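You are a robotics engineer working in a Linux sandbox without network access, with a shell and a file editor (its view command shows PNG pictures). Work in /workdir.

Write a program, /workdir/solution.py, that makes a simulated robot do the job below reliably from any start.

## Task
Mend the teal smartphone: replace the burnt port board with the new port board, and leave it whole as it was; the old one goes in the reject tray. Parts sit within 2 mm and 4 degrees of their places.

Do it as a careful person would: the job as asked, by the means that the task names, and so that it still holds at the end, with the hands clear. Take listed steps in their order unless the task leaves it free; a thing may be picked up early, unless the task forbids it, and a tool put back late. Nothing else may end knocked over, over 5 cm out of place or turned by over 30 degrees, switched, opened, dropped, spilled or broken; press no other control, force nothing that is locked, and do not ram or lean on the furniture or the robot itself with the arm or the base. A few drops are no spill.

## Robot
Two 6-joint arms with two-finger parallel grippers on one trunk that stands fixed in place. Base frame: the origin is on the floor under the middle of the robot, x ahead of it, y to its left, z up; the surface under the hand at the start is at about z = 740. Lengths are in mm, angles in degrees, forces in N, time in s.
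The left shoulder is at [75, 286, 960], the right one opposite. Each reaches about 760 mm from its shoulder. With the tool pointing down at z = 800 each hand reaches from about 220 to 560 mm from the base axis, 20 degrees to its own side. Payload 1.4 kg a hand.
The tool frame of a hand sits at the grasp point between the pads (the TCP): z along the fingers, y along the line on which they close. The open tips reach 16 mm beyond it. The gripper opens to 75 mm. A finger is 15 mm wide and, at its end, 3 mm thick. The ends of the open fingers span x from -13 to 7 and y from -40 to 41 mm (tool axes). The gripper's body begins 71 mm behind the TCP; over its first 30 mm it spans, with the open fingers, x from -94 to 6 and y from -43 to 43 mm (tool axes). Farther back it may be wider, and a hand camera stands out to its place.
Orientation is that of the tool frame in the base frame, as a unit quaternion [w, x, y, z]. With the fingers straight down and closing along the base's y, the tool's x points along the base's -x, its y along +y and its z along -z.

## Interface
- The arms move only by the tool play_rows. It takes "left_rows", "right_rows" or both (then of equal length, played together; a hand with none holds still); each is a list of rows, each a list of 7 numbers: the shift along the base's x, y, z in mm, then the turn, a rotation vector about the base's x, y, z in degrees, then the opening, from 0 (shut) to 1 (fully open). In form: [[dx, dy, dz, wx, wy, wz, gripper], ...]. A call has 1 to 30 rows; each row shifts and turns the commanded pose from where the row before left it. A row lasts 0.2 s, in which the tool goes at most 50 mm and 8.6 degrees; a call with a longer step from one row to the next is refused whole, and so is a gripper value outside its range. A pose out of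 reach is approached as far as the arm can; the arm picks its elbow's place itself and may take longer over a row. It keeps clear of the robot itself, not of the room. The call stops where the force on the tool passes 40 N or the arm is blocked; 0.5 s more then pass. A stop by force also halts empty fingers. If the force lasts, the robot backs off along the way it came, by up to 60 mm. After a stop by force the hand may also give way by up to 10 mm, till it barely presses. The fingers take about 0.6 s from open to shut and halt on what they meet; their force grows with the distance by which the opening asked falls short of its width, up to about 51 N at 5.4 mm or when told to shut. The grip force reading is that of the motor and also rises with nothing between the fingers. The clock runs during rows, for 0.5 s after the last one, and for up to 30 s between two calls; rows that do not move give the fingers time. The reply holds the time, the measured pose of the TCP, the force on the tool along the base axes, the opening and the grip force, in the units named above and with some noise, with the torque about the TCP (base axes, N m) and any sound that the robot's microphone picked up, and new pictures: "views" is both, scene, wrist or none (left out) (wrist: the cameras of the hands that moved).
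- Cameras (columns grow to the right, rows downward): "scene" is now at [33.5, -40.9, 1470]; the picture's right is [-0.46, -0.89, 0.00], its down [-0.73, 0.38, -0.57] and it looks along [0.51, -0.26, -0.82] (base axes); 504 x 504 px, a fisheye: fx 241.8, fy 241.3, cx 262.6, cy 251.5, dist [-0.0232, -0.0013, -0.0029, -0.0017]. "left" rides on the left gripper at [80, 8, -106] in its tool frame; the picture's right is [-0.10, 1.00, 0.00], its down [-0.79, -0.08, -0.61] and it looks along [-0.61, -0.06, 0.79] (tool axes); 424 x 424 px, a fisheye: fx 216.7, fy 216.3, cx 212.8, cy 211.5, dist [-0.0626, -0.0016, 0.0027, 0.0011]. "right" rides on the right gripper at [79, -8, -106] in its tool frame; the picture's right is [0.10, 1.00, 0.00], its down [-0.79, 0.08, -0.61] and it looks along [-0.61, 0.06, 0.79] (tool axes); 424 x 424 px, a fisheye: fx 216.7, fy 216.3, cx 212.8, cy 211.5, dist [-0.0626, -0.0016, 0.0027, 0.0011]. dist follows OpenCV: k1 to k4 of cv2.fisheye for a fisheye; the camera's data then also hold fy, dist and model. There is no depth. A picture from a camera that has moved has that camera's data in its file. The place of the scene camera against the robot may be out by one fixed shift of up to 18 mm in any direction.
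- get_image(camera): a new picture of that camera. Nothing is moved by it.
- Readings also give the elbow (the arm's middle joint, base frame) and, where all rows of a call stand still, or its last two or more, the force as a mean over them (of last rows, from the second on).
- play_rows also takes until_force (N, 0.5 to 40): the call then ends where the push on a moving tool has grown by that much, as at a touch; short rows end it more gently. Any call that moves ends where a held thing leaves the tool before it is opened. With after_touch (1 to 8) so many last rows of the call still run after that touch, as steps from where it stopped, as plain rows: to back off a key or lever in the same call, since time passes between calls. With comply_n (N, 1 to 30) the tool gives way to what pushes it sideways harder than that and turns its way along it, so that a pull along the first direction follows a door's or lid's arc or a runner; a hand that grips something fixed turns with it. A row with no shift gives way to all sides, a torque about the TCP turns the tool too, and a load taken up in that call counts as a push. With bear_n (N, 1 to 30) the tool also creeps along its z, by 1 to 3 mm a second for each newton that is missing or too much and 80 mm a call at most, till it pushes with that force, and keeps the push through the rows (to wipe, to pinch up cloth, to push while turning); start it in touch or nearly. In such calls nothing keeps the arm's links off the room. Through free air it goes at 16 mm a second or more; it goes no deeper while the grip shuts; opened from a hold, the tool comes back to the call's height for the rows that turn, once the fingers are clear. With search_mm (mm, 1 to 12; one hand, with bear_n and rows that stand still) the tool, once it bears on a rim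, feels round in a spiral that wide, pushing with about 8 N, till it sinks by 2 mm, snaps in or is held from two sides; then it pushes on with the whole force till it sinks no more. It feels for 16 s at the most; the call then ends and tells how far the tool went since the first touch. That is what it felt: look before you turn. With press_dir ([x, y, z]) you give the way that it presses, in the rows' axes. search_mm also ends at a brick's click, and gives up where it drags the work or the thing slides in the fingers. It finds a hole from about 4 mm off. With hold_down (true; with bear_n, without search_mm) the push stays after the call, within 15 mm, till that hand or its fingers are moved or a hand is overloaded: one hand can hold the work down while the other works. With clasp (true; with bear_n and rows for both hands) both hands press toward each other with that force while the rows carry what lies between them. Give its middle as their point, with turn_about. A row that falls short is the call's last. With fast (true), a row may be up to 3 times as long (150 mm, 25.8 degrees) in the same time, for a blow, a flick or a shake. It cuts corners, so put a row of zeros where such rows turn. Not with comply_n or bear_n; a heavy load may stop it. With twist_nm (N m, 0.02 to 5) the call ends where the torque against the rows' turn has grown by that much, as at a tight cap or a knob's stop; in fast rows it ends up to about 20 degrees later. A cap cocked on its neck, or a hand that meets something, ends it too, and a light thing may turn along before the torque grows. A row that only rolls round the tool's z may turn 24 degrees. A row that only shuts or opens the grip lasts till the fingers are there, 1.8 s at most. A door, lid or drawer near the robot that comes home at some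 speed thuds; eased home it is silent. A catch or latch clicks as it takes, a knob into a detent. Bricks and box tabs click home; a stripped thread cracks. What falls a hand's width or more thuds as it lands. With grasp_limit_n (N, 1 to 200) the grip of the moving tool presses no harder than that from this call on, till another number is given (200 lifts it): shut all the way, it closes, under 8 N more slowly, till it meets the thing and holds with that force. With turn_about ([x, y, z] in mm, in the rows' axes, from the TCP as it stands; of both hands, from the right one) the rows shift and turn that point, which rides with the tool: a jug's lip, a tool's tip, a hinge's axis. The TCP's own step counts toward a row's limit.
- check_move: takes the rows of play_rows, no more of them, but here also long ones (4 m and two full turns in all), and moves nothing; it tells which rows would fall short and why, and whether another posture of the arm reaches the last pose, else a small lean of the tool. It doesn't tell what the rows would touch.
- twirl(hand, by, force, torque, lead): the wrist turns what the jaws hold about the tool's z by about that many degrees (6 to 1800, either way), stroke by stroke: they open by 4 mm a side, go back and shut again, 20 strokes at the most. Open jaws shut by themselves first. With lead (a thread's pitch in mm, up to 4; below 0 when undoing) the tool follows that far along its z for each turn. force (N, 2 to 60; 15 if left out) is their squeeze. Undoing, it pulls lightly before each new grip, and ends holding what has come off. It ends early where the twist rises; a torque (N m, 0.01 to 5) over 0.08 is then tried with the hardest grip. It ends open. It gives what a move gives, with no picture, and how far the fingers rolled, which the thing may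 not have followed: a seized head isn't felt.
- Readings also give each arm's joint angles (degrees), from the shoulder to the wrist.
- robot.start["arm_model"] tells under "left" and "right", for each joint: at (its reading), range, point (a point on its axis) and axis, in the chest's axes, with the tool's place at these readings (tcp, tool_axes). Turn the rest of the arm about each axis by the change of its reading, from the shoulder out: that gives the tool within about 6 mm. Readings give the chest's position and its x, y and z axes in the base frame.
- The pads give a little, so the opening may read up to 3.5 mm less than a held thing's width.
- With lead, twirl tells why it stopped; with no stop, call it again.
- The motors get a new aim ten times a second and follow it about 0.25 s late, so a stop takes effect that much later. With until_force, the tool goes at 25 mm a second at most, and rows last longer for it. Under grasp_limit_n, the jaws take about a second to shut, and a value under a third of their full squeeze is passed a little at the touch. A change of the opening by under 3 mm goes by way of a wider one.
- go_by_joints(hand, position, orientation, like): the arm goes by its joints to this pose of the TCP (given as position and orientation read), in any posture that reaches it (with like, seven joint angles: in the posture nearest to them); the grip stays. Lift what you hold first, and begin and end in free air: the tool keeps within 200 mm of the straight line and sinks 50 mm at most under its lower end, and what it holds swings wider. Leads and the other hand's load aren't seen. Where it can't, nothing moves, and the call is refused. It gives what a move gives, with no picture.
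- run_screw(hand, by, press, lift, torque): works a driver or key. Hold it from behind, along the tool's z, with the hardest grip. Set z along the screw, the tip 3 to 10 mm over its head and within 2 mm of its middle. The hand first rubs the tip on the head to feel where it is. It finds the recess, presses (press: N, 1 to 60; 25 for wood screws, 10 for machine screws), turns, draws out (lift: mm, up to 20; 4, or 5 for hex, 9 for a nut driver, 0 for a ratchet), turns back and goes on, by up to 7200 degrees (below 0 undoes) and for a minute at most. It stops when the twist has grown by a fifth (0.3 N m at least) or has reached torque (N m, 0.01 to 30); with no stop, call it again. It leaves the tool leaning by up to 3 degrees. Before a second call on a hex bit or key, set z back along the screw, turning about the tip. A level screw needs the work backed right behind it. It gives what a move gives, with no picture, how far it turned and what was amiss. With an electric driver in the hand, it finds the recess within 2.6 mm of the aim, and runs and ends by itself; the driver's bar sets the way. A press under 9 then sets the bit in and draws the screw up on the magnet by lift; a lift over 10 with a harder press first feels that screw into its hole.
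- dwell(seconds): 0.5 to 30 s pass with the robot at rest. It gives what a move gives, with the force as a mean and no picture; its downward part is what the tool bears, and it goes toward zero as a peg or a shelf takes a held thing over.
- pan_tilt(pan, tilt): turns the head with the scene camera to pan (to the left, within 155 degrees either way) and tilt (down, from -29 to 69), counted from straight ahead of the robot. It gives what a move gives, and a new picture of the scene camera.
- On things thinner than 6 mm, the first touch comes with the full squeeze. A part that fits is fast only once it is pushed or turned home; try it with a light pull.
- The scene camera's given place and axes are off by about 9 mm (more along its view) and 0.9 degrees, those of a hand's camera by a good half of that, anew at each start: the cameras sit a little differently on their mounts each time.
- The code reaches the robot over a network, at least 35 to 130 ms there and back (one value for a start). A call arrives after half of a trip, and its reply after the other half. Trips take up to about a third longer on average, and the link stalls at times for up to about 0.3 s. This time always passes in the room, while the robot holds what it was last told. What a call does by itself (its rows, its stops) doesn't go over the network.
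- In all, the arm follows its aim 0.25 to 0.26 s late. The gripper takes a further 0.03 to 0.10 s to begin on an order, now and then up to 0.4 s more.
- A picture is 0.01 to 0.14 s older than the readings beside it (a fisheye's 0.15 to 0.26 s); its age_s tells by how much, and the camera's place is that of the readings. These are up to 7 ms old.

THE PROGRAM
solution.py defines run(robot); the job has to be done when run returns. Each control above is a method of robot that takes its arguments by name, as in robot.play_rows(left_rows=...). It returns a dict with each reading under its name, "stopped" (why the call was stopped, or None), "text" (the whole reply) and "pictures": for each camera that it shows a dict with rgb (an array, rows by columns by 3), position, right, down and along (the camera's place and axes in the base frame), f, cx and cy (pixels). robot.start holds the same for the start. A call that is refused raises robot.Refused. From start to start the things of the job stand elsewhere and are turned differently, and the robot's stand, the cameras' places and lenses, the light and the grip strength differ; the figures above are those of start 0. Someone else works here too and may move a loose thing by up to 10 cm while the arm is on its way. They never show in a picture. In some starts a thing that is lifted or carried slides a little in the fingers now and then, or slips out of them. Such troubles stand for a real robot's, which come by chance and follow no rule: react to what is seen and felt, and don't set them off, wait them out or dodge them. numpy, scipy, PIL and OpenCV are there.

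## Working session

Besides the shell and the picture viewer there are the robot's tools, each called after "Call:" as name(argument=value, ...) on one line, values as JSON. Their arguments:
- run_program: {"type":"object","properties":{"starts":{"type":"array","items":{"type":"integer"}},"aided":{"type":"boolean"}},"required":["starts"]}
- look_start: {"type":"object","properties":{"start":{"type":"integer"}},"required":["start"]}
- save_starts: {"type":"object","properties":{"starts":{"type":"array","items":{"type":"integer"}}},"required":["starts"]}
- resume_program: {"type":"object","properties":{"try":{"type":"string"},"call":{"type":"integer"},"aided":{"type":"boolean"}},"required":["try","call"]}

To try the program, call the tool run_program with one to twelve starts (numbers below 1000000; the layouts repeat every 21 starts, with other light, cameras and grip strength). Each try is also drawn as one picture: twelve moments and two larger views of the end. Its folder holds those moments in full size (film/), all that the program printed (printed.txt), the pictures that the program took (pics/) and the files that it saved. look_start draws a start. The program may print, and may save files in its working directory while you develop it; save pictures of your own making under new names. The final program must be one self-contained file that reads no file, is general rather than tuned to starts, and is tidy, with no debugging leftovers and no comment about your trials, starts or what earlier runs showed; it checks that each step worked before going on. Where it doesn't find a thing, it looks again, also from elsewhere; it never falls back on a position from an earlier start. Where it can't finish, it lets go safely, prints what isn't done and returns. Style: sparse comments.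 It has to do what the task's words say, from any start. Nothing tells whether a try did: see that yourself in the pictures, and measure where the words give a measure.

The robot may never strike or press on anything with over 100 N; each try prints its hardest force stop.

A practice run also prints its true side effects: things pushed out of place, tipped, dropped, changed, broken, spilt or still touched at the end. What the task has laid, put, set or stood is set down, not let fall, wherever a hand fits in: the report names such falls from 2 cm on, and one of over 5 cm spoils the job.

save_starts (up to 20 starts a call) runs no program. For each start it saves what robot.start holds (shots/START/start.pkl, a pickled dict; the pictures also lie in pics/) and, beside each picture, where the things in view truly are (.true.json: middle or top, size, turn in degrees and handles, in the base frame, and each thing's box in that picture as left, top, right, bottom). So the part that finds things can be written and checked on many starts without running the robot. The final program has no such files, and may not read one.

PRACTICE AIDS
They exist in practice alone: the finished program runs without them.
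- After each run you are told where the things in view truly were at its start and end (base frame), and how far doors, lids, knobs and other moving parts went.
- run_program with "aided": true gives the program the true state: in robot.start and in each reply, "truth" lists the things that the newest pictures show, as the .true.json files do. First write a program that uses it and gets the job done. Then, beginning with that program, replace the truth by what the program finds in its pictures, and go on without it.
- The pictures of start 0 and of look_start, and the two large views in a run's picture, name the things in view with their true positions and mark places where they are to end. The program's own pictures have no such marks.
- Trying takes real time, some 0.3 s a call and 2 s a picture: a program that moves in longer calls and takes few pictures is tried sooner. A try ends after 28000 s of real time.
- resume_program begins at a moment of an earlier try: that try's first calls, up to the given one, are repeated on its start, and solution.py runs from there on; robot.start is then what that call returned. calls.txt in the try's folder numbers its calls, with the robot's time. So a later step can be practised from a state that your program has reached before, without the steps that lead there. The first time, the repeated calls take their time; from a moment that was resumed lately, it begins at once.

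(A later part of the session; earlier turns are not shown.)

View /workdir/tmp/a.png

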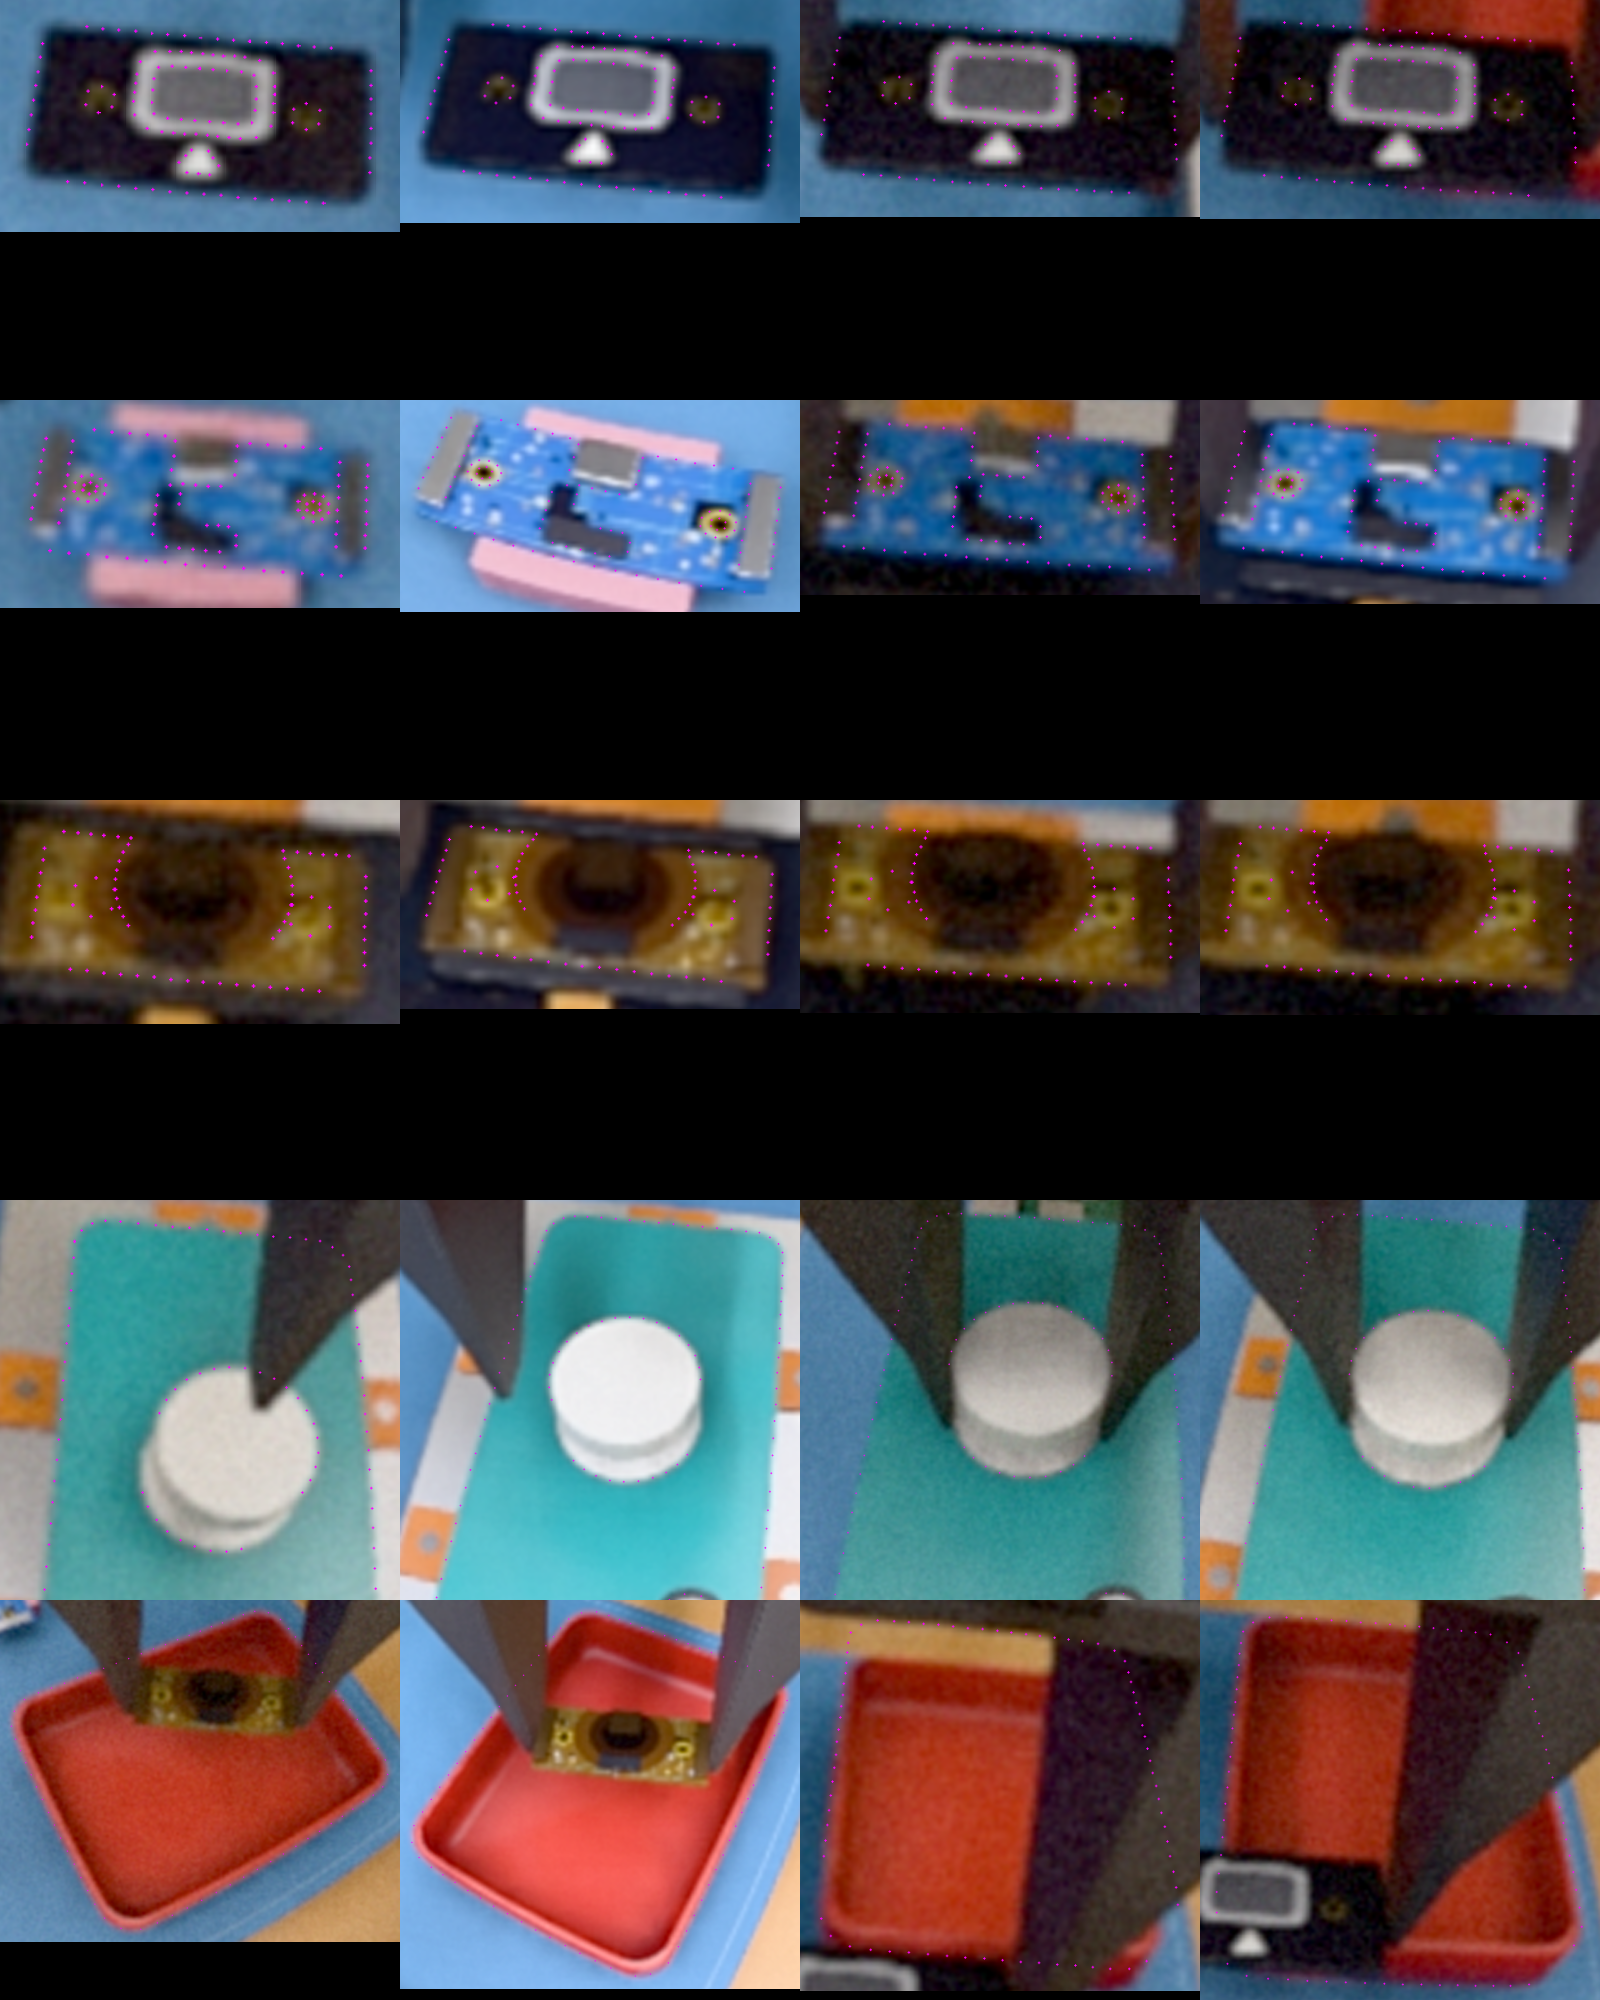

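```bash
cd /workdir; ls; ls dev runs; cat dev/lib0.py
```

```text
dev
pics
runs
shots
solution.py
start0
tmp
dev:
ba.py
ba1.py
base.py
d.py
e1.py
e2.py
e3.py
e4.py
e5.py
e6.py
e7.py
e8.py
f1.py
f2.py
f3.py
f4.py
k1.py
k2.py
kin.py
lib0.py
lib1.py
m2.py
mod.py
o1.py
o2.py
pm.py
t2.py
trk.py
v2.py
v3.py
vis.py

runs:
002_start1
003_start5
004_start5
005_start5
006_start10
006_start12
006_start13
006_start14
006_start15
006_start17
006_start19
006_start3
006_start5
006_start7
006_start8
006_start9
007_start3
008_start5
009_start5
010_start5
011_start1
011_start7
012_start10
012_start5
import numpy as np, cv2, pickle
from scipy.spatial.transform import Rotation as Rot
np.set_printoptions(linewidth=200,suppress=True,precision=2)
inv = np.linalg.inv
DOWN = np.diag([-1.0, 1.0, -1.0])
def rv(v): return Rot.from_rotvec(np.radians(np.asarray(v, float))).as_matrix()
def logR(R): return np.degrees(Rot.from_matrix(R).as_rotvec())
def pose(p=(0,0,0), R=np.eye(3)):
    T = np.eye(4); T[:3,:3] = R; T[:3,3] = p
    return T
def apply(T, P): return np.asarray(P, float) @ T[:3,:3].T + T[:3,3]
def gap(A,B): return np.r_[B[:3,3]-A[:3,3], logR(B[:3,:3]@A[:3,:3].T)]
def shifted(T,d): return pose(T[:3,3]+d[:3], rv(d[3:])@T[:3,:3])
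def read_pose(rep,h='right'):
    w,x,y,z=rep[h+'_orientation']
    return pose(rep[h+'_position'],Rot.from_quat([x,y,z,w]).as_matrix())
LOG=[]; OUT=open('out.txt','w')
def say(*a): print(*a,file=OUT,flush=True)
def dump(): pickle.dump(LOG, open('log.pkl', 'wb'))
USE=[0,1,3,4,5,6]
class Kin:
    def __init__(s, start, hand):
        m=start['arm_model'][hand]
        base=np.array(start['chest position'])
        s.at=np.array(m['at'])[USE]; s.pt=np.array(m['point'])[USE]+base; s.ax=np.array(m['axis'])[USE]
        s.ax/=np.linalg.norm(s.ax,axis=1,keepdims=True)
        s.lim=np.array(m['range'])[USE]
        u,_,vt=np.linalg.svd(np.array(m['tool_axes']).T)
        s.T0=pose(np.array(m['tcp'])+base,u@vt)
    def fk(s,q,jac=False):
        T=np.eye(4); A=[];P=[]
        for a,p,R in zip(s.ax,s.pt,rv(s.ax*(q-s.at)[:,None])):
            A.append(T[:3,:3]@a); P.append(apply(T,p))
            T=T@pose(p-R@p,R)
        T=T@s.T0
        if not jac: return T
        return T,np.vstack([np.radians(np.cross(A,T[:3,3]-np.array(P))).T,np.array(A).T])
    def ik(s,T,q):
        q=np.array(q,float)
        for _ in range(20):
            C,J=s.fk(q,True); e=gap(C,T)
            if np.abs(e).max()<1e-3: break
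            d=np.linalg.solve(J.T@J+1e-4*np.eye(6),J.T@e); q+=d/max(1,np.abs(d).max()/15)
        return q
BAND=np.array([0.25,0.85,0.35,0.35,0.25,0.38])
TURNOVER=np.array([0.15,0.15,0.3,0.3,0.5,0.4])
class Arm:
    def __init__(s,robot):
        s.robot=robot; s.kin=Kin(robot.start,'right'); s.grip=1.0; s.heard=''
        s.take(robot.start); s.reset()
    def reset(s):
        s.side=np.zeros(6); s.off=np.zeros(6); s.qc=s.q.copy(); s.aim=s.T.copy(); s.qa=s.q.copy()
    def take(s,rep):
        s.rep=rep; s.T=read_pose(rep)
        s.q=s.kin.ik(s.T,np.array(rep['right_joint angles'])[USE])
    def play(s,rows,**kw):
        for i in range(0,len(rows),30):
            rep=s.robot.play_rows(right_rows=[[float(v) for v in r]+[s.grip] for r in rows[i:i+30]],**kw)
            s.take(rep); LOG.append(('play',rep))
            ex=[l for l in rep['text'].split('\n') if not l.startswith(('left_','right_','chest','head','clock','left joints','right joints'))]
            if ex: say('   >>',ex)
            s.heard+=' '.join(l for l in ex if 'heard' in l)
    def glide(s,*goals,step=25,still=1,flip=True,**kw):
        Ts=[s.kin.fk(s.qc)]
        for T in goals:
            d=gap(s.aim,T); n=int(max(1,np.ceil(np.linalg.norm(d[:3])/step),np.ceil(np.linalg.norm(d[3:])/6)))
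            for k in range(1,n+1):
                q=s.kin.ik(shifted(s.aim,d*k/n),s.qa)
                s.side=np.clip(s.side+flip*(q-s.qa)/TURNOVER,-1,1); s.qa=q
                s.qc=q+s.off+s.side*BAND; Ts.append(s.kin.fk(s.qc))
            s.aim=T
        s.play([gap(a,b) for a,b in zip(Ts,Ts[1:])]+[np.zeros(6)]*still,**kw)
    def learn(s,gain=0.75):
        e=gap(s.T,s.aim); e[:3]*=gain; e[3:]-=np.clip(e[3:],-0.3,0.3)
        s.off=s.off+np.linalg.solve(s.kin.fk(s.qa,True)[1],e)
    def strain(s,T):
        q=s.kin.ik(T,[np.degrees(np.arctan2(T[1,3]+300,T[0,3]-60)),40,80,60,90,-50])
        if np.abs(gap(s.kin.fk(q),T)).max()>0.1: return 1e3
        margin=np.minimum(q-s.kin.lim[:,0],s.kin.lim[:,1]-q).min()
        return 0.05*max(0,58-q[2])**2+100*(q[2]<36)+100*(margin<5)
```

```bash
cd /workdir; cat dev/lib1.py
```

```text
def cam_pose(pic):
    u, _, vt = np.linalg.svd(np.array([pic['right'], pic['down'], pic['along']]).T)
    return pose(pic['position'], u @ vt)
def pixel(pic, X):
    r = np.hypot(X[...,0], X[...,1]) + 1e-9
    th = np.arctan2(r, X[...,2]); k = pic['dist']; t2 = th*th
    d = th*(1+t2*(k[0]+t2*(k[1]+t2*(k[2]+t2*k[3]))))/r
    return np.stack([pic['f']*d*X[...,0]+pic['cx'], pic['fy']*d*X[...,1]+pic['cy']], -1)
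def ray(pic, uv):
    uv=np.asarray(uv,float)
    x=(uv[...,0]-pic['cx'])/pic['f']; y=(uv[...,1]-pic['cy'])/pic['fy']
    d=np.hypot(x,y)+1e-9; th=d.copy(); k=pic['dist']
    for _ in range(8):
        t2=th*th; th=d/(1+t2*(k[0]+t2*(k[1]+t2*(k[2]+t2*k[3]))))
    return np.stack([np.sin(th)*x/d,np.sin(th)*y/d,np.cos(th)],-1)
def sample(img, uv):
    uv = uv.astype(np.float32); sh = uv.shape[:-1]
    uv = uv.reshape(sh[0], -1, 2)
    return cv2.remap(img, uv[...,0], uv[...,1], cv2.INTER_LINEAR).reshape(sh + img.shape[2:])
def line(a, b, col, n, trim=0.0):
    a, b = np.array(a, float), np.array(b, float)
    t = trim+(1-2*trim)*(np.arange(n)[:,None]+0.5)/n
    return np.hstack([a+t*(b-a), np.tile((b-a)/np.linalg.norm(b-a), (n,1)), np.tile(col, (n,1))])
def arc(c, r, col, n, a0=0, a1=360):
    a = np.radians(a0+(np.arange(n)+0.5)/n*(a1-a0))
    return np.hstack([np.array(c)+r*np.stack([np.cos(a), np.sin(a), 0*a], -1), np.stack([-np.sin(a), np.cos(a), 0*a], -1), np.tile(col, (n,1))])
def rounded(hx,hy,r,z,col,n,c=(0,0)):
    E=[]
    for i,(sx,sy) in enumerate(((1,1),(-1,1),(-1,-1),(1,-1))):
        E.append(arc([c[0]+sx*(hx-r),c[1]+sy*(hy-r),z],r,col,n[0],90*i,90*i+90))
    for s in (1,-1):
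        E.append(line([c[0]+s*hx,c[1]-s*(hy-r),z],[c[0]+s*hx,c[1]+s*(hy-r),z],col,n[2]))
        E.append(line([c[0]+s*(hx-r),c[1]+s*hy,z],[c[0]-s*(hx-r),c[1]+s*hy,z],col,n[1]))
    return np.vstack(E)
def facing(E,cam):
    d=cam-E[:,:3]
    return (d[:,0]*E[:,4]-d[:,1]*E[:,3])/d[:,2]
def geom(pic, T, E):
    p = pixel(pic, apply(T, E[:,:3]))
    t = pixel(pic, apply(T, E[:,:3]+0.2*E[:,3:6]))-p
    t /= np.linalg.norm(t, axis=1, keepdims=True)
    return p, t, np.stack([-t[:,1], t[:,0]], -1)
def seen(pic,p):
    ok=np.hypot(p[:,0]-212, p[:,1]-212) < 205
    if 'mask' in pic: ok &= sample(pic['mask'], p[:,None])[:,0] == 0
    return ok
def search(pic, T, E, r):
    p, t, n = geom(pic, T, E)
    s = np.arange(-r-1.5, r+1.51, 0.5)
    uv = p[:,None,None]+s[None,:,None,None]*n[:,None,None]+np.array([-1,0,1.])[None,None,:,None]*t[:,None,None]
    prof = (sample(pic['rgb'].astype(np.float32), uv).mean(2)*E[:,None,6:9]).sum(-1)
    g = prof[:,:-4]+prof[:,1:-3]-prof[:,3:-1]-prof[:,4:]
    ss = s[2:-2]
    k = np.argmax((g*np.exp(-0.5*(ss/(1.2*r))**2))[:,1:-1], 1)+1
    i = np.arange(len(E))
    a, b, c = g[i,k-1], g[i,k], g[i,k+1]
    d = ss[k]+0.5*np.clip(0.5*(a-c)/np.minimum(a-2*b+c, -1e-6), -1, 1)
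    ok=seen(pic,p)
    return p+d[:,None]*n, n, ok*(b>12)*np.minimum(b/40, 1), ok
def shift_scores(pic, T, E, reach):
    img = cv2.GaussianBlur(pic['rgb'].astype(np.float32), (0,0), 1.0)
    gy, gx = np.gradient(img, axis=(0,1))
    p, t, n = geom(pic, T, E)
    s = np.arange(-reach, reach+1); grid = np.stack(np.meshgrid(s, s), -1)
    uv = p[:,None,None]+grid
    g = ((sample(gx, uv)*n[:,None,None,:1]+sample(gy, uv)*n[:,None,None,1:])*E[:,None,None,6:9]).sum(-1)
    return np.clip(-g/8, -0.3, 1).mean(0), grid
def nudge(T, x, c): return T @ pose(c + x[:3], rv(x[3:])) @ pose(-c)
def track(views,T0,ranges=(8,6,4,3,2,2),sig=(30,30,30,10,10,10),c=None,x=None):
    c=views[0][1][:,:3].mean(0) if c is None else c
    x=np.zeros(6) if x is None else np.array(x,float); sig=np.array(sig,float)/0.25
    for r in ranges:
        obs=[search(p,nudge(T0,x,c),E,r) for p,E in views]
        w=np.concatenate([o[2] for o in obs])
        def f(x):
            T=nudge(T0,x,c)
            return np.concatenate([((pixel(p,apply(T,E[:,:3]))-o[0])*o[1]).sum(1) for (p,E),o in zip(views,obs)])
        for _ in range(3):
            e=f(x); J=np.stack([(f(x+0.01*v)-e)/0.01 for v in np.eye(6)],1)
            ww=w/(1+(e/(0.25*r))**2)**2
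            x=x-np.linalg.solve(J.T@(J*ww[:,None])+np.diag(1/sig**2),J.T@(ww*e)+x/sig**2)
    return nudge(T0,x,c),((w>0)&(np.abs(f(x))<0.7)).sum()/max(1,sum(o[3].sum() for o in obs))
def coarse(p,T,E,reach=30):
    s,g=shift_scores(p,T,E,reach); d=g[np.unravel_index(s.argmax(),s.shape)]
    c=apply(T,E[:,:3].mean(0)); r=ray(p,pixel(p,c)+d)*np.linalg.norm(c)
    return pose(r-c)@T
Wh=[1,0,0]; Or=[0.3,-.2,-1]; Te=[-1,0.2,0.2]; Dk=[-0.3,-0.4,-0.5]
FINGER=np.array([[-53.5,2.4,-41.85],[-6.9,0,14.15],[7,0,14.15],[7,2.68,14.15],[7,7.5,-12.83],[7,21.7,-46.85]])
def finger(w,s): return (FINGER+[0,w/2,0])*[1,s,1]
def finger_edges(w):
    E=[]
    for s in (1,-1):
        P=finger(w,s)
        for a,b,n,tr in zip(P,P[1:],(30,5,3,12,20),(0.02,0.15,0.4,0.08,0.08)):
            E.append(line(a,b,Dk,n,tr) if s<0 else line(b,a,Dk,n,tr))
    return np.vstack(E)
def finger_mask(pic,X,w):
    m=np.zeros(pic['rgb'].shape[:2],np.uint8)
    for s in (1,-1):
        P=np.vstack([finger(w,s),[[7,s*(w/2+30),-72],[-60,s*(w/2+30),-72],[-60,s*w/2,-72]]])
        P=np.vstack([np.linspace(a,b,8) for a,b in zip(P,np.roll(P,-1,0))])
        cv2.fillPoly(m,[pixel(pic,apply(X,P)).round().astype(np.int32)],1)
    return cv2.dilate(m,np.ones((7,7),np.uint8))
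def holder_edges(cam,closed):
    E=[]; z=763.3; zc=765.8; hx,hy=56.95,99.43
    for s in (1,-1):
        for e in (line([s*hx,-98*s,z],[s*hx,98*s,z],Wh,50),line([55*s,s*hy,z],[-55*s,s*hy,z],Wh,30)):
            E.append(e)
        for y in (32,-32):
            E+=[line([s*54.14,y-8*s,zc],[s*54.14,y+8*s,zc],Or,6),line([s*47,y-s*10,zc],[s*53,y-s*10,zc],Or,4),line([s*53,y+s*10,zc],[s*47,y+s*10,zc],Or,4)]
        E+=[line([13*s,s*95.74,zc],[-13*s,s*95.74,zc],Or,8),line([s*15,s*88,zc],[s*15,s*94,zc],Or,4),line([-s*15,s*94,zc],[-s*15,s*88,zc],Or,4)]
    if closed:
        e=rounded(37.5,80,9.65,775,Te,(5,16,40)); E.append(e[facing(e,cam)<0])
        e=arc([0,8,795.7],17.5,Wh,40); E.append(e[facing(e,cam)<0.03])
    return np.vstack(E)
def level(yaw,lean=0): return rv([0,0,yaw-90])@rv([lean,0,0])@rv([0,0,90])@DOWN
def lift(T,h): return pose([0,0,h])@T
def spin(a): return rv([0,0,a])
class Job:
    def __init__(s,robot):
        s.robot=robot; s.arm=Arm(robot); s.closed=True
        s.X=inv(cam_pose(robot.start['pictures']['right']))@s.arm.T
        s.H=None; s.dz=0.; s.tilt=np.eye(3)
    def heading(s,T):
        d=T[:2,3]-s.arm.kin.pt[0,:2]
        return spin(np.degrees(np.arctan2(d[1],d[0])))
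    def tool(s):
        B=s.arm.T; Z=s.heading(B)
        return pose(B[:3,3]+[0,0,s.dz],Z@s.tilt@Z.T@B[:3,:3])
    def reading(s,T):
        Z=s.heading(T)
        return pose(T[:3,3]-[0,0,s.dz],Z@s.tilt.T@Z.T@T[:3,:3])
    def shot(s,tag='v'):
        A=s.arm
        pic=s.robot.get_image(camera='right')['pictures']['right']
        LOG.append((tag,dict(pic=pic,T=A.T,rep=A.rep,X=s.X,tool=s.tool(),Hw=s.H)))
        return pic
    def jaws(s,w,rows=3,**kw):
        s.arm.grip=float(np.clip(w/75,0,1)); s.arm.play([np.zeros(6)]*rows,**kw)
    def calibrate(s):
        V=[]
        for w in (75,42,10):
            s.jaws(w); V.append((s.shot('f'),finger_edges(s.arm.rep['right_width'])))
        best=(-9,)
        for dz in (-8,-4,0,4,8):
            sc=[shift_scores(p,pose([0,0,dz])@s.X,E,20) for p,E in V]
            t=sum(a for a,_ in sc); i=np.unravel_index(t.argmax(),t.shape)
            if t[i]>best[0]: best=(t[i],np.r_[sc[0][1][i]*140/217,dz])
        s.X,g=track(V,s.X,(6,4,3,2,2),[3.3]*3+[0.35]*3,inv(s.X)[:3,3],np.r_[s.X[:3,:3].T@best[1],0,0,0])
        say('calib',g,inv(s.X)[:3,3])
    def look(s,tag='v',wide=False):
        pic=s.shot(tag); pic['mask']=finger_mask(pic,s.X,s.arm.rep['right_width'])
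        T=s.X@inv(s.tool())@s.H; E=holder_edges(inv(T)[:3,3],s.closed)
        T=coarse(pic,T,E,35 if wide else 12)
        T,g=track([(pic,E)],T,c=np.array([0,0,770.]))
        O=inv(T)@s.X; B=s.arm.T; was=inv(s.H)@s.tool()
        say('look',tag,round(g,2),gap(was,O))
        LOG[-1][1].update(H=T)
        if g>0.8:
            Y=spin(-logR(O[:3,:3]@B[:3,:3].T)[2]); Z=s.heading(B)
            s.H=pose((B[:3,3]-Y@O[:3,3])*[1,1,0],Y); s.dz=O[2,3]-B[2,3]; s.tilt=Z.T@Y@O[:3,:3]@B[:3,:3].T@Z
        return pic
    def go(s,*Ts,**kw):
        s.arm.glide(*[s.reading(s.H@T) for T in Ts],**kw); r=s.arm.rep
        say('go',Ts[-1][:3,3].round(1),gap(Ts[-1],inv(s.H)@s.tool()),r['right_ft_force'][2],r['right_width'],r['clock'])
    def above(s,T,h,slant=0.35):
        return pose(s.H[:3,:3].T@s.heading(s.H@T)@[0,-slant*h,h])@T
    def funnel(s,T,hs,looks=(),tag='v'):
        for i,h in enumerate(hs):
            s.go(s.above(T,h),step=4,still=1,flip=i==0)
            if h>=0: s.arm.learn()
            if h in looks: s.look(tag)
    def keep(s):
        A=s.arm; LOG.append(('state',dict(J={k:v for k,v in s.__dict__.items() if k not in('robot','arm')},A={k:v for k,v in A.__dict__.items() if k not in('robot','kin')},kin=A.kin.__dict__)))
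def revive(robot,st):
    J=Job.__new__(Job); J.robot=robot; A=J.arm=Arm.__new__(Arm); A.robot=robot
    A.kin=Kin.__new__(Kin); A.kin.__dict__.update(st['kin']); J.__dict__.update(st['J']); A.__dict__.update(st['A'])
    return J
def last_state(name): return [r for t,r in pickle.load(open(f'/workdir/runs/{name}/log.pkl','rb')) if t=='state'][-1]
def park(robot): robot.play_rows(left_rows=[list((np.array([280,300,1000])-robot.start['left_position'])/10)+[0,0,0,1]]*10)
```

```bash
cd /workdir; cat dev/e8.py; echo ------; cat dev/d.py; echo ------; cat dev/pm.py
```

```text
def end_grip(lean,sink=0):
    R=level(90,lean); x=min(3.5,lean/4)
    return pose([0,-(R@[x,0,16])[1],-(R@[7,0,16])[2]-sink],R)
def run(robot):
    J=Job(robot); A=J.arm; park(robot)
    tr=lambda n:np.array([t['centre'] for t in robot.start['truth'] if t['name']==n][0])
    c=tr('phone holder')*[1,1,0]
    J.H=pose(c); R=level(90)
    def best(opts,cost,Ps):
        sc=[k+max(A.strain(J.reading(J.H@P@G)) for P in Ps) for G,k in zip(opts,cost)]; i=int(np.argmin(sc)); say('best',i,sc[i]); return opts[i]
    def press(T,tag):
        A.heard=''
        for d in (3,8,14,20,28,36,44):
            J.go(lift(T,-d),step=3)
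            if A.heard or A.rep['right_ft_force'][2]>22: break
        J.look(tag); J.go(lift(T,-2),step=8)
    try:
        J.go(pose([-60,-120,900],level(60)),step=45);J.go(pose([-60,-120,830],level(60)))
        J.calibrate(); A.grip=0.8
        J.go(pose([-40,0,860],level(90)),still=2); A.learn(); J.look(wide=True)
        Pc=pose([0,0,767]); Qc=pose([-25,-195,748])
        o=[(y,l) for y in (90,75,60,105) for l in (0,5,10,15)]
        Gc=best([pose([0,8,30],level(y,l)) for y,l in o],[abs(y-90)/10+l for y,l in o],[Pc,Qc,lift(Pc,40)])
        J.funnel(Pc@Gc,(40,25,14,6,0),(25,),'cover'); J.jaws(0); J.look('cover held')
        J.go(lift(Pc@Gc,22),step=4); J.closed=False; A.learn()
        J.go(lift(Qc@Gc,41)); A.learn(); J.shot('cover held'); J.funnel(Qc@Gc,(15,4,-2)); J.jaws(62); J.go(lift(Qc@Gc,55),still=2); A.learn(); J.shot('cover mat')
        ls=np.arange(0,28,2.); Pb=pose([0,63.5,767]); Ps=lift(Pb,3); Qs=pose([-98,50,748]); Pn=pose([-70,165,757])
        G=best([end_grip(l) for l in ls],ls,[Pb,Pn,lift(Pb,30),lift(Pn,30)])
        J.go(J.above(Ps@G,40),still=2); A.learn(); J.look('sp bay',True)
        J.funnel(Ps@G,(25,14,6,-0.5),(14,),'sp bay'); J.jaws(0,4,grasp_limit_n=30); J.look('sp held')
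        J.go(lift(Ps@G,20),step=4); A.learn(); J.go(lift(Qs@G,42)); A.learn(); J.look('sp held')
        J.funnel(Qs@G,(15,4,-2)); J.jaws(64); J.go(lift(Qs@G,45),still=2); A.learn(); J.look('sp mat')
        A.grip=58/75; J.go(J.above(Pb@G,35),still=2); A.learn(); J.look('old bay')
        J.funnel(Pb@G,(22,13,6,-1),(13,),'old bay'); J.jaws(0,4); J.look('old held')
        J.go(lift(Pb@G,20),step=4); A.learn()
        t=tr('reject tray')-c; d=(tr('reject tray')-A.kin.pt[0])[:2]; d/=np.linalg.norm(d)
        o=[(y,l) for y in (90,110,130,145) for l in range(0,40,4)]; opts=[]
        for y,l in o:
            Rr=rv(np.array([d[1],-d[0],0])*l)@level(y); low=(np.array([[x,v,16] for x in (-10,10) for v in (-26,26)])@Rr.T)
            opts.append(pose([t[0]-low[:,0].mean(),t[1]-low[:,1].mean(),752-low[:,2].min()],Rr))
        D=best(opts,[l+(y-90)/20 for y,l in o],[pose(),pose([0,0,35])])
        J.go(lift(D,38),still=2); A.learn(); J.shot('tray'); J.funnel(D,(20,8,1)); J.jaws(54); J.go(lift(D,45),still=2); A.learn(); J.shot('old tray')
        A.grip=60/75; J.go(J.above(Pn@G,45),still=2); A.learn(); J.shot('new'); J.go(pose([-70,235,800],level(90,30)),still=2); J.shot('new'); J.go(pose([-70,245,775],level(90,35)),still=2); J.shot('new'); J.go(pose([-70,235,810],level(90,30)),J.above(Pn@G,45))
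        J.funnel(lift(Pn@G,-1),(25,14)); J.shot('new'); J.funnel(lift(Pn@G,-1),(6,0)); J.shot('new'); J.jaws(0,4); J.shot('new held')
        J.go(lift(Pn@G,30),step=6,still=2); A.learn(); J.shot('new held')
        J.go(J.above(Pb@G,35),still=2); A.learn(); J.look('new held')
        J.funnel(lift(Pb@G,6),(18,10,4,0),(10,0),'new held'); press(Pb@G,'new in')
        J.jaws(58); J.go(lift(Pb@G,25),step=8,still=2); A.learn(); J.look('new bay')
        A.grip=64/75; J.go(J.above(Qs@G,42),still=2); A.learn(); J.look('sp mat')
        J.funnel(Qs@G,(22,13,6,-1),(13,),'sp mat'); J.jaws(0,4); J.go(lift(Qs@G,42),step=8); A.learn(); J.look('sp held')
        J.go(J.above(Ps@G,30),still=2); A.learn(); J.look('sp held')
        J.funnel(lift(Ps@G,3),(18,10,4,0),(10,0),'sp held'); press(Ps@G,'sp in')
        J.jaws(62); J.go(lift(Ps@G,35),step=8,still=2); A.learn(); J.look('sp bay')
        J.go(lift(Qc@Gc,55),still=2); A.learn(); J.shot('cover mat')
        J.funnel(Qc@Gc,(25,14,6,0)); J.jaws(0,4,grasp_limit_n=200); J.go(lift(Qc@Gc,45),step=8); A.learn(); J.shot('cover held')
        J.go(J.above(Pc@Gc,30),still=2); A.learn(); J.look('cover held')
        J.funnel(lift(Pc@Gc,5),(16,9,4,0),(9,0),'cover held'); press(Pc@Gc,'cover in')
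        J.jaws(62); J.go(lift(Pc@Gc,50),step=8,still=2); J.closed=True; J.look('end')
    finally: J.keep(); dump()
------
import sys,os; sys.path.insert(0,'/workdir/dev')
_c=os.getcwd(); os.chdir('/workdir/tmp')
exec(open('/workdir/dev/lib0.py').read()); exec(open('/workdir/dev/lib1.py').read())
os.chdir(_c)
from vis import grid,save,up
from trk import flat
def load(n): 
    import glob
    return [(t,r) for t,r in pickle.load(open(glob.glob(f'/workdir/runs/{n}*')[0]+'/log.pkl','rb')) if t!='play']
def gam(im,g=0.6): return (255*(im/255.)**g).astype(np.uint8)
def draw(pic, T, E, s=3, crop=None, col=(255,255,0), gamma=0.7, im=None):
    if im is None: im = cv2.resize(gam(pic['rgb'],gamma), None, fx=s, fy=s, interpolation=cv2.INTER_CUBIC)
    p = (pixel(pic, apply(T, E[:,:3]))+0.5)*s-0.5
    for i,a in enumerate(p): cv2.circle(im, (int(round(a[0])), int(round(a[1]))), 1, col, -1)
    if crop:
        lo=np.clip(p.min(0)-crop,0,None).astype(int); hi=(p.max(0)+crop).astype(int)
        im=im[lo[1]:hi[1],lo[0]:hi[0]]
    return im[::-1,::-1]
------
exec(open('/workdir/dev/d.py').read())
import t2
LIGHT=np.array([0.35,0.35,0.35]); TEAL=np.array([-0.6,1,-0.55]); BLUE=np.array([-1.,0,1]); YELLOW=np.array([0.2,0.8,-1]); RED=np.array([1.,-1,0])
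def poly(pts,z,col,ns,trim=0.1,close=True):
    P=[(x,y,z) for x,y in pts]
    return np.vstack([line(a,b,col,n,trim) for a,b,n in zip(P,P[1:]+P[:1],ns) if n])
def rect(x0,x1,y0,y1,z,col,ns): return poly([(x0,y0),(x1,y0),(x1,y1),(x0,y1)],z,col,ns)
def solid(E,z0,cam):
    E=E.copy(); E[facing(E,cam)>0,2]=z0; return E
def speaker(q,arg,cam):
    z=q['z']
    E=[solid(rect(-q['hx'],q['hx'],-q['hy'],q['hy'],4,-LIGHT,(16,8,16,8)),0,cam),
       rounded(q['gx'],q['gy'],q['gr'],z,LIGHT,(2,8,4),(0,q['gc'])),
       rounded(q['ix'],q['iy'],1.5,z,-LIGHT,(1,6,3),(0,q['ic'])),
       poly([(-q['tx'],q['t0']),(q['tx'],q['t0']),(0,q['t1'])],z,LIGHT,(3,3,3),0.2)]
    E+=[arc([s*q['px'],q['py'],4],q['pr'],YELLOW,6) for s in (1,-1)]
    E=np.vstack(E); return E,np.ones(len(E))
SP=dict(z=4,hx=26,hy=13,gx=11.3,gy=7.7,gr=3,gc=3,ix=7.5,iy=4.3,ic=3,tx=4.2,t0=-11.5,t1=-4.2,px=16,py=0,pr=2.6)
def newb(q,arg,cam):
    E=[solid(line([-22,-q['hy'],3],[22,-q['hy'],3],BLUE,16),0,cam),solid(line([18,q['hy'],3],[5,q['hy'],3],BLUE,5),0,cam),solid(line([-5,q['hy'],3],[-18,q['hy'],3],BLUE,5),0,cam)]
    for s in (1,-1):
        E+=[arc([s*16,q['py'],q['pz']],q['pr'],YELLOW,10),arc([s*16,q['py'],q['pz']],q['pi'],-LIGHT,6),
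            line([s*q['sx'],-8*s,q['sz']],[s*q['sx'],8*s,q['sz']],BLUE,8),solid(line([s*q['hx'],-8*s,q['sz']],[s*q['hx'],8*s,q['sz']],-BLUE,8),0,cam)]
    E.append(rect(-q['ux'],q['ux'],q['u0'],10,q['uz'],-BLUE,(4,3,0,3)))
    E.append(poly([(q['l0'],q['m0']),(q['l1'],q['m0']),(q['l1'],q['m1']),(0,q['m1']),(q['l2'],-3),(q['l2'],q['m2']),(q['l0'],q['m2'])],q['lz'],[0,-0.4,-0.7],(5,2,3,0,2,1,5)))
    E=np.vstack(E); return E,np.ones(len(E))
NB=dict(hy=10,hx=23,py=0,pz=3,pr=2.5,pi=1.2,sx=19,sz=3.5,ux=4.3,u0=3,uz=3.8,l0=-5.8,l1=5.3,l2=-3,m0=-8.5,m1=-4.5,m2=1.3,lz=3)
def old(q,arg,cam):
    E=[solid(poly([(-9,q['hy']),(-q['hx'],q['hy']),(-q['hx'],-q['hy']),(q['hx'],-q['hy']),(q['hx'],q['hy']),(9,q['hy'])],3,YELLOW,(6,8,16,8,6,0)),0,cam)]
    E+=[arc([s*16,0,3],q['pr'],YELLOW,6) for s in (1,-1)]
    E.append(arc([0,q['by'],3],q['br'],-LIGHT,10,-40,30)); E.append(arc([0,q['by'],3],q['br'],-LIGHT,10,150,220))
    E=np.vstack(E); return E,np.ones(len(E))
OB=dict(hx=23,hy=10,pr=2.5,by=3,br=11)
def cover(q,arg,cam):
    E=[solid(rounded(q['hx'],q['hy'],q['r'],8,TEAL,(4,12,28)),q['z0'],cam)]
    k=arc([0,q['ky'],q['kz']],q['kr'],-TEAL,32); ok=[np.ones(len(E[0])),facing(k,cam)<0.03]; E.append(k)
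    k=arc([0,q['ky'],q['bz']],q['br'],-TEAL,32); ok.append(facing(k,cam)>0.2); E.append(k)
    k=rounded(q['iw'],q['ih'],q['iw'],q['iz'],-TEAL,(3,0,8),(q['ix'],q['iy'])) if 0 else np.vstack([arc([q['ix'],q['iy']+q['ih'],q['iz']],q['iw'],-TEAL,6,0,180),arc([q['ix'],q['iy']-q['ih'],q['iz']],q['iw'],-TEAL,6,180,360)]+[line([q['ix']+s*q['iw'],q['iy']-s*q['ih'],q['iz']],[q['ix']+s*q['iw'],q['iy']+s*q['ih'],q['iz']],-TEAL,8) for s in (1,-1)])
    ok.append(np.ones(len(k))); E.append(k)
    return np.vstack(E),np.concatenate(ok)
CV=dict(hx=37.5,hy=80,r=9.65,z0=2,ky=8,kz=28.7,kr=17.5,bz=8,br=17.5,ix=22,iy=-56,ih=13.2,iw=7.5,iz=8.5)
def tray(q,arg,cam):
    E=rounded(q['hx'],q['hy'],q['r'],22,RED,(3,14,18)); B=rounded(q['bx'],q['by'],q['r'],q['z0'],RED,(3,14,18))
    f=facing(E,cam)>0.1; E[f]=B[f]
    return E,np.ones(len(E))
TR=dict(hx=42.5,hy=55,r=10,bx=42.5,by=55,z0=0.5)
def gather(sel,model,par,wide=14):
    V=[];Ts=[]
    for n,tags,P in sel:
        for t,r in load(n):
            if t not in tags: continue
            p=r['pic']; p['mask']=finger_mask(p,r['X'],r['rep']['right_width'])
            if P is None: T=r['X']@inv(tags[t])
            elif 'H' in r: T=r['H']@P
            else: T=r['X']@inv(r['tool'])@r['Hw']@P
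            E,ok=model(par,0,inv(T)[:3,3]); E=E[ok>0]
            T=coarse(p,T,E,wide); T,g=track([(p,E)],T,(4,3,2,2),(10,10,4,1.5,1.5,5))
            print(n,t,round(g,2),end='; ')
            if g>0.5: V.append((p,len(V),0)); Ts.append(T)
    print(); return V,Ts
def fit(sel,model,par,fixed,wide=14):
    V,Ts=gather(sel,model,par,wide); T0=list(Ts)
    pr=lambda k,T:0.25*logR(T0[k][:3,:3].T@T[:3,:3])/1.0
    par,Ts=t2.bundle(model,par,[k for k in par if k not in fixed],V,Ts,(3,2,2,2),pr)
    ims=[]
    for i in np.linspace(0,len(V)-1,4).astype(int):
        E,ok=model(par,0,inv(Ts[i])[:3,3]); im=draw(V[i][0],Ts[i],E[ok>0],5,25,col=(255,0,255)); ims.append(cv2.resize(im,(400,int(400*im.shape[0]/im.shape[1])),interpolation=cv2.INTER_AREA)[:400])
    return ims
if __name__=='__main__':
    G=pose([0,0,16],level(90)); runs=('012_start5','012_start10')
    ims=[]
    ims+=fit([(n,{'sp mat':0},pose([-98,50,748])) for n in runs]+[('009',{'sp':0},pose([-100,60,748]))]+[('012_start5',{'sp held':G},None),('008',{'bay':G},None)],speaker,SP,('z','px'))
    ims+=fit([(n,{'new':0},pose([-70,165,757])) for n in runs]+[(n,{'new held':G@pose([0,0,-1])},None) for n in runs],newb,NB,('pz',),22)
    ims+=fit([(n,{'old bay':0},pose([0,63.5,767])) for n in runs]+[('009',{'lift':G,'bay':G},None)],old,OB,())
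    ims+=fit([(n,{'cover':0,'v':0},pose([0,0,767])) for n in runs]+[(n,{'cover mat':0},pose([-25,-195,748])) for n in runs[:1]]+[('012_start5',{'cover held':pose([0,8,30],level(90))},None)],cover,CV,('hx','hy'))
    ims+=fit([(n,{'tray':0,'old tray':0},pose([35,205,748])) for n in runs]+[('008',{'bay':0},pose([35,205,748]))],tray,TR,('hx',),22)
    save(grid(ims,4))
```

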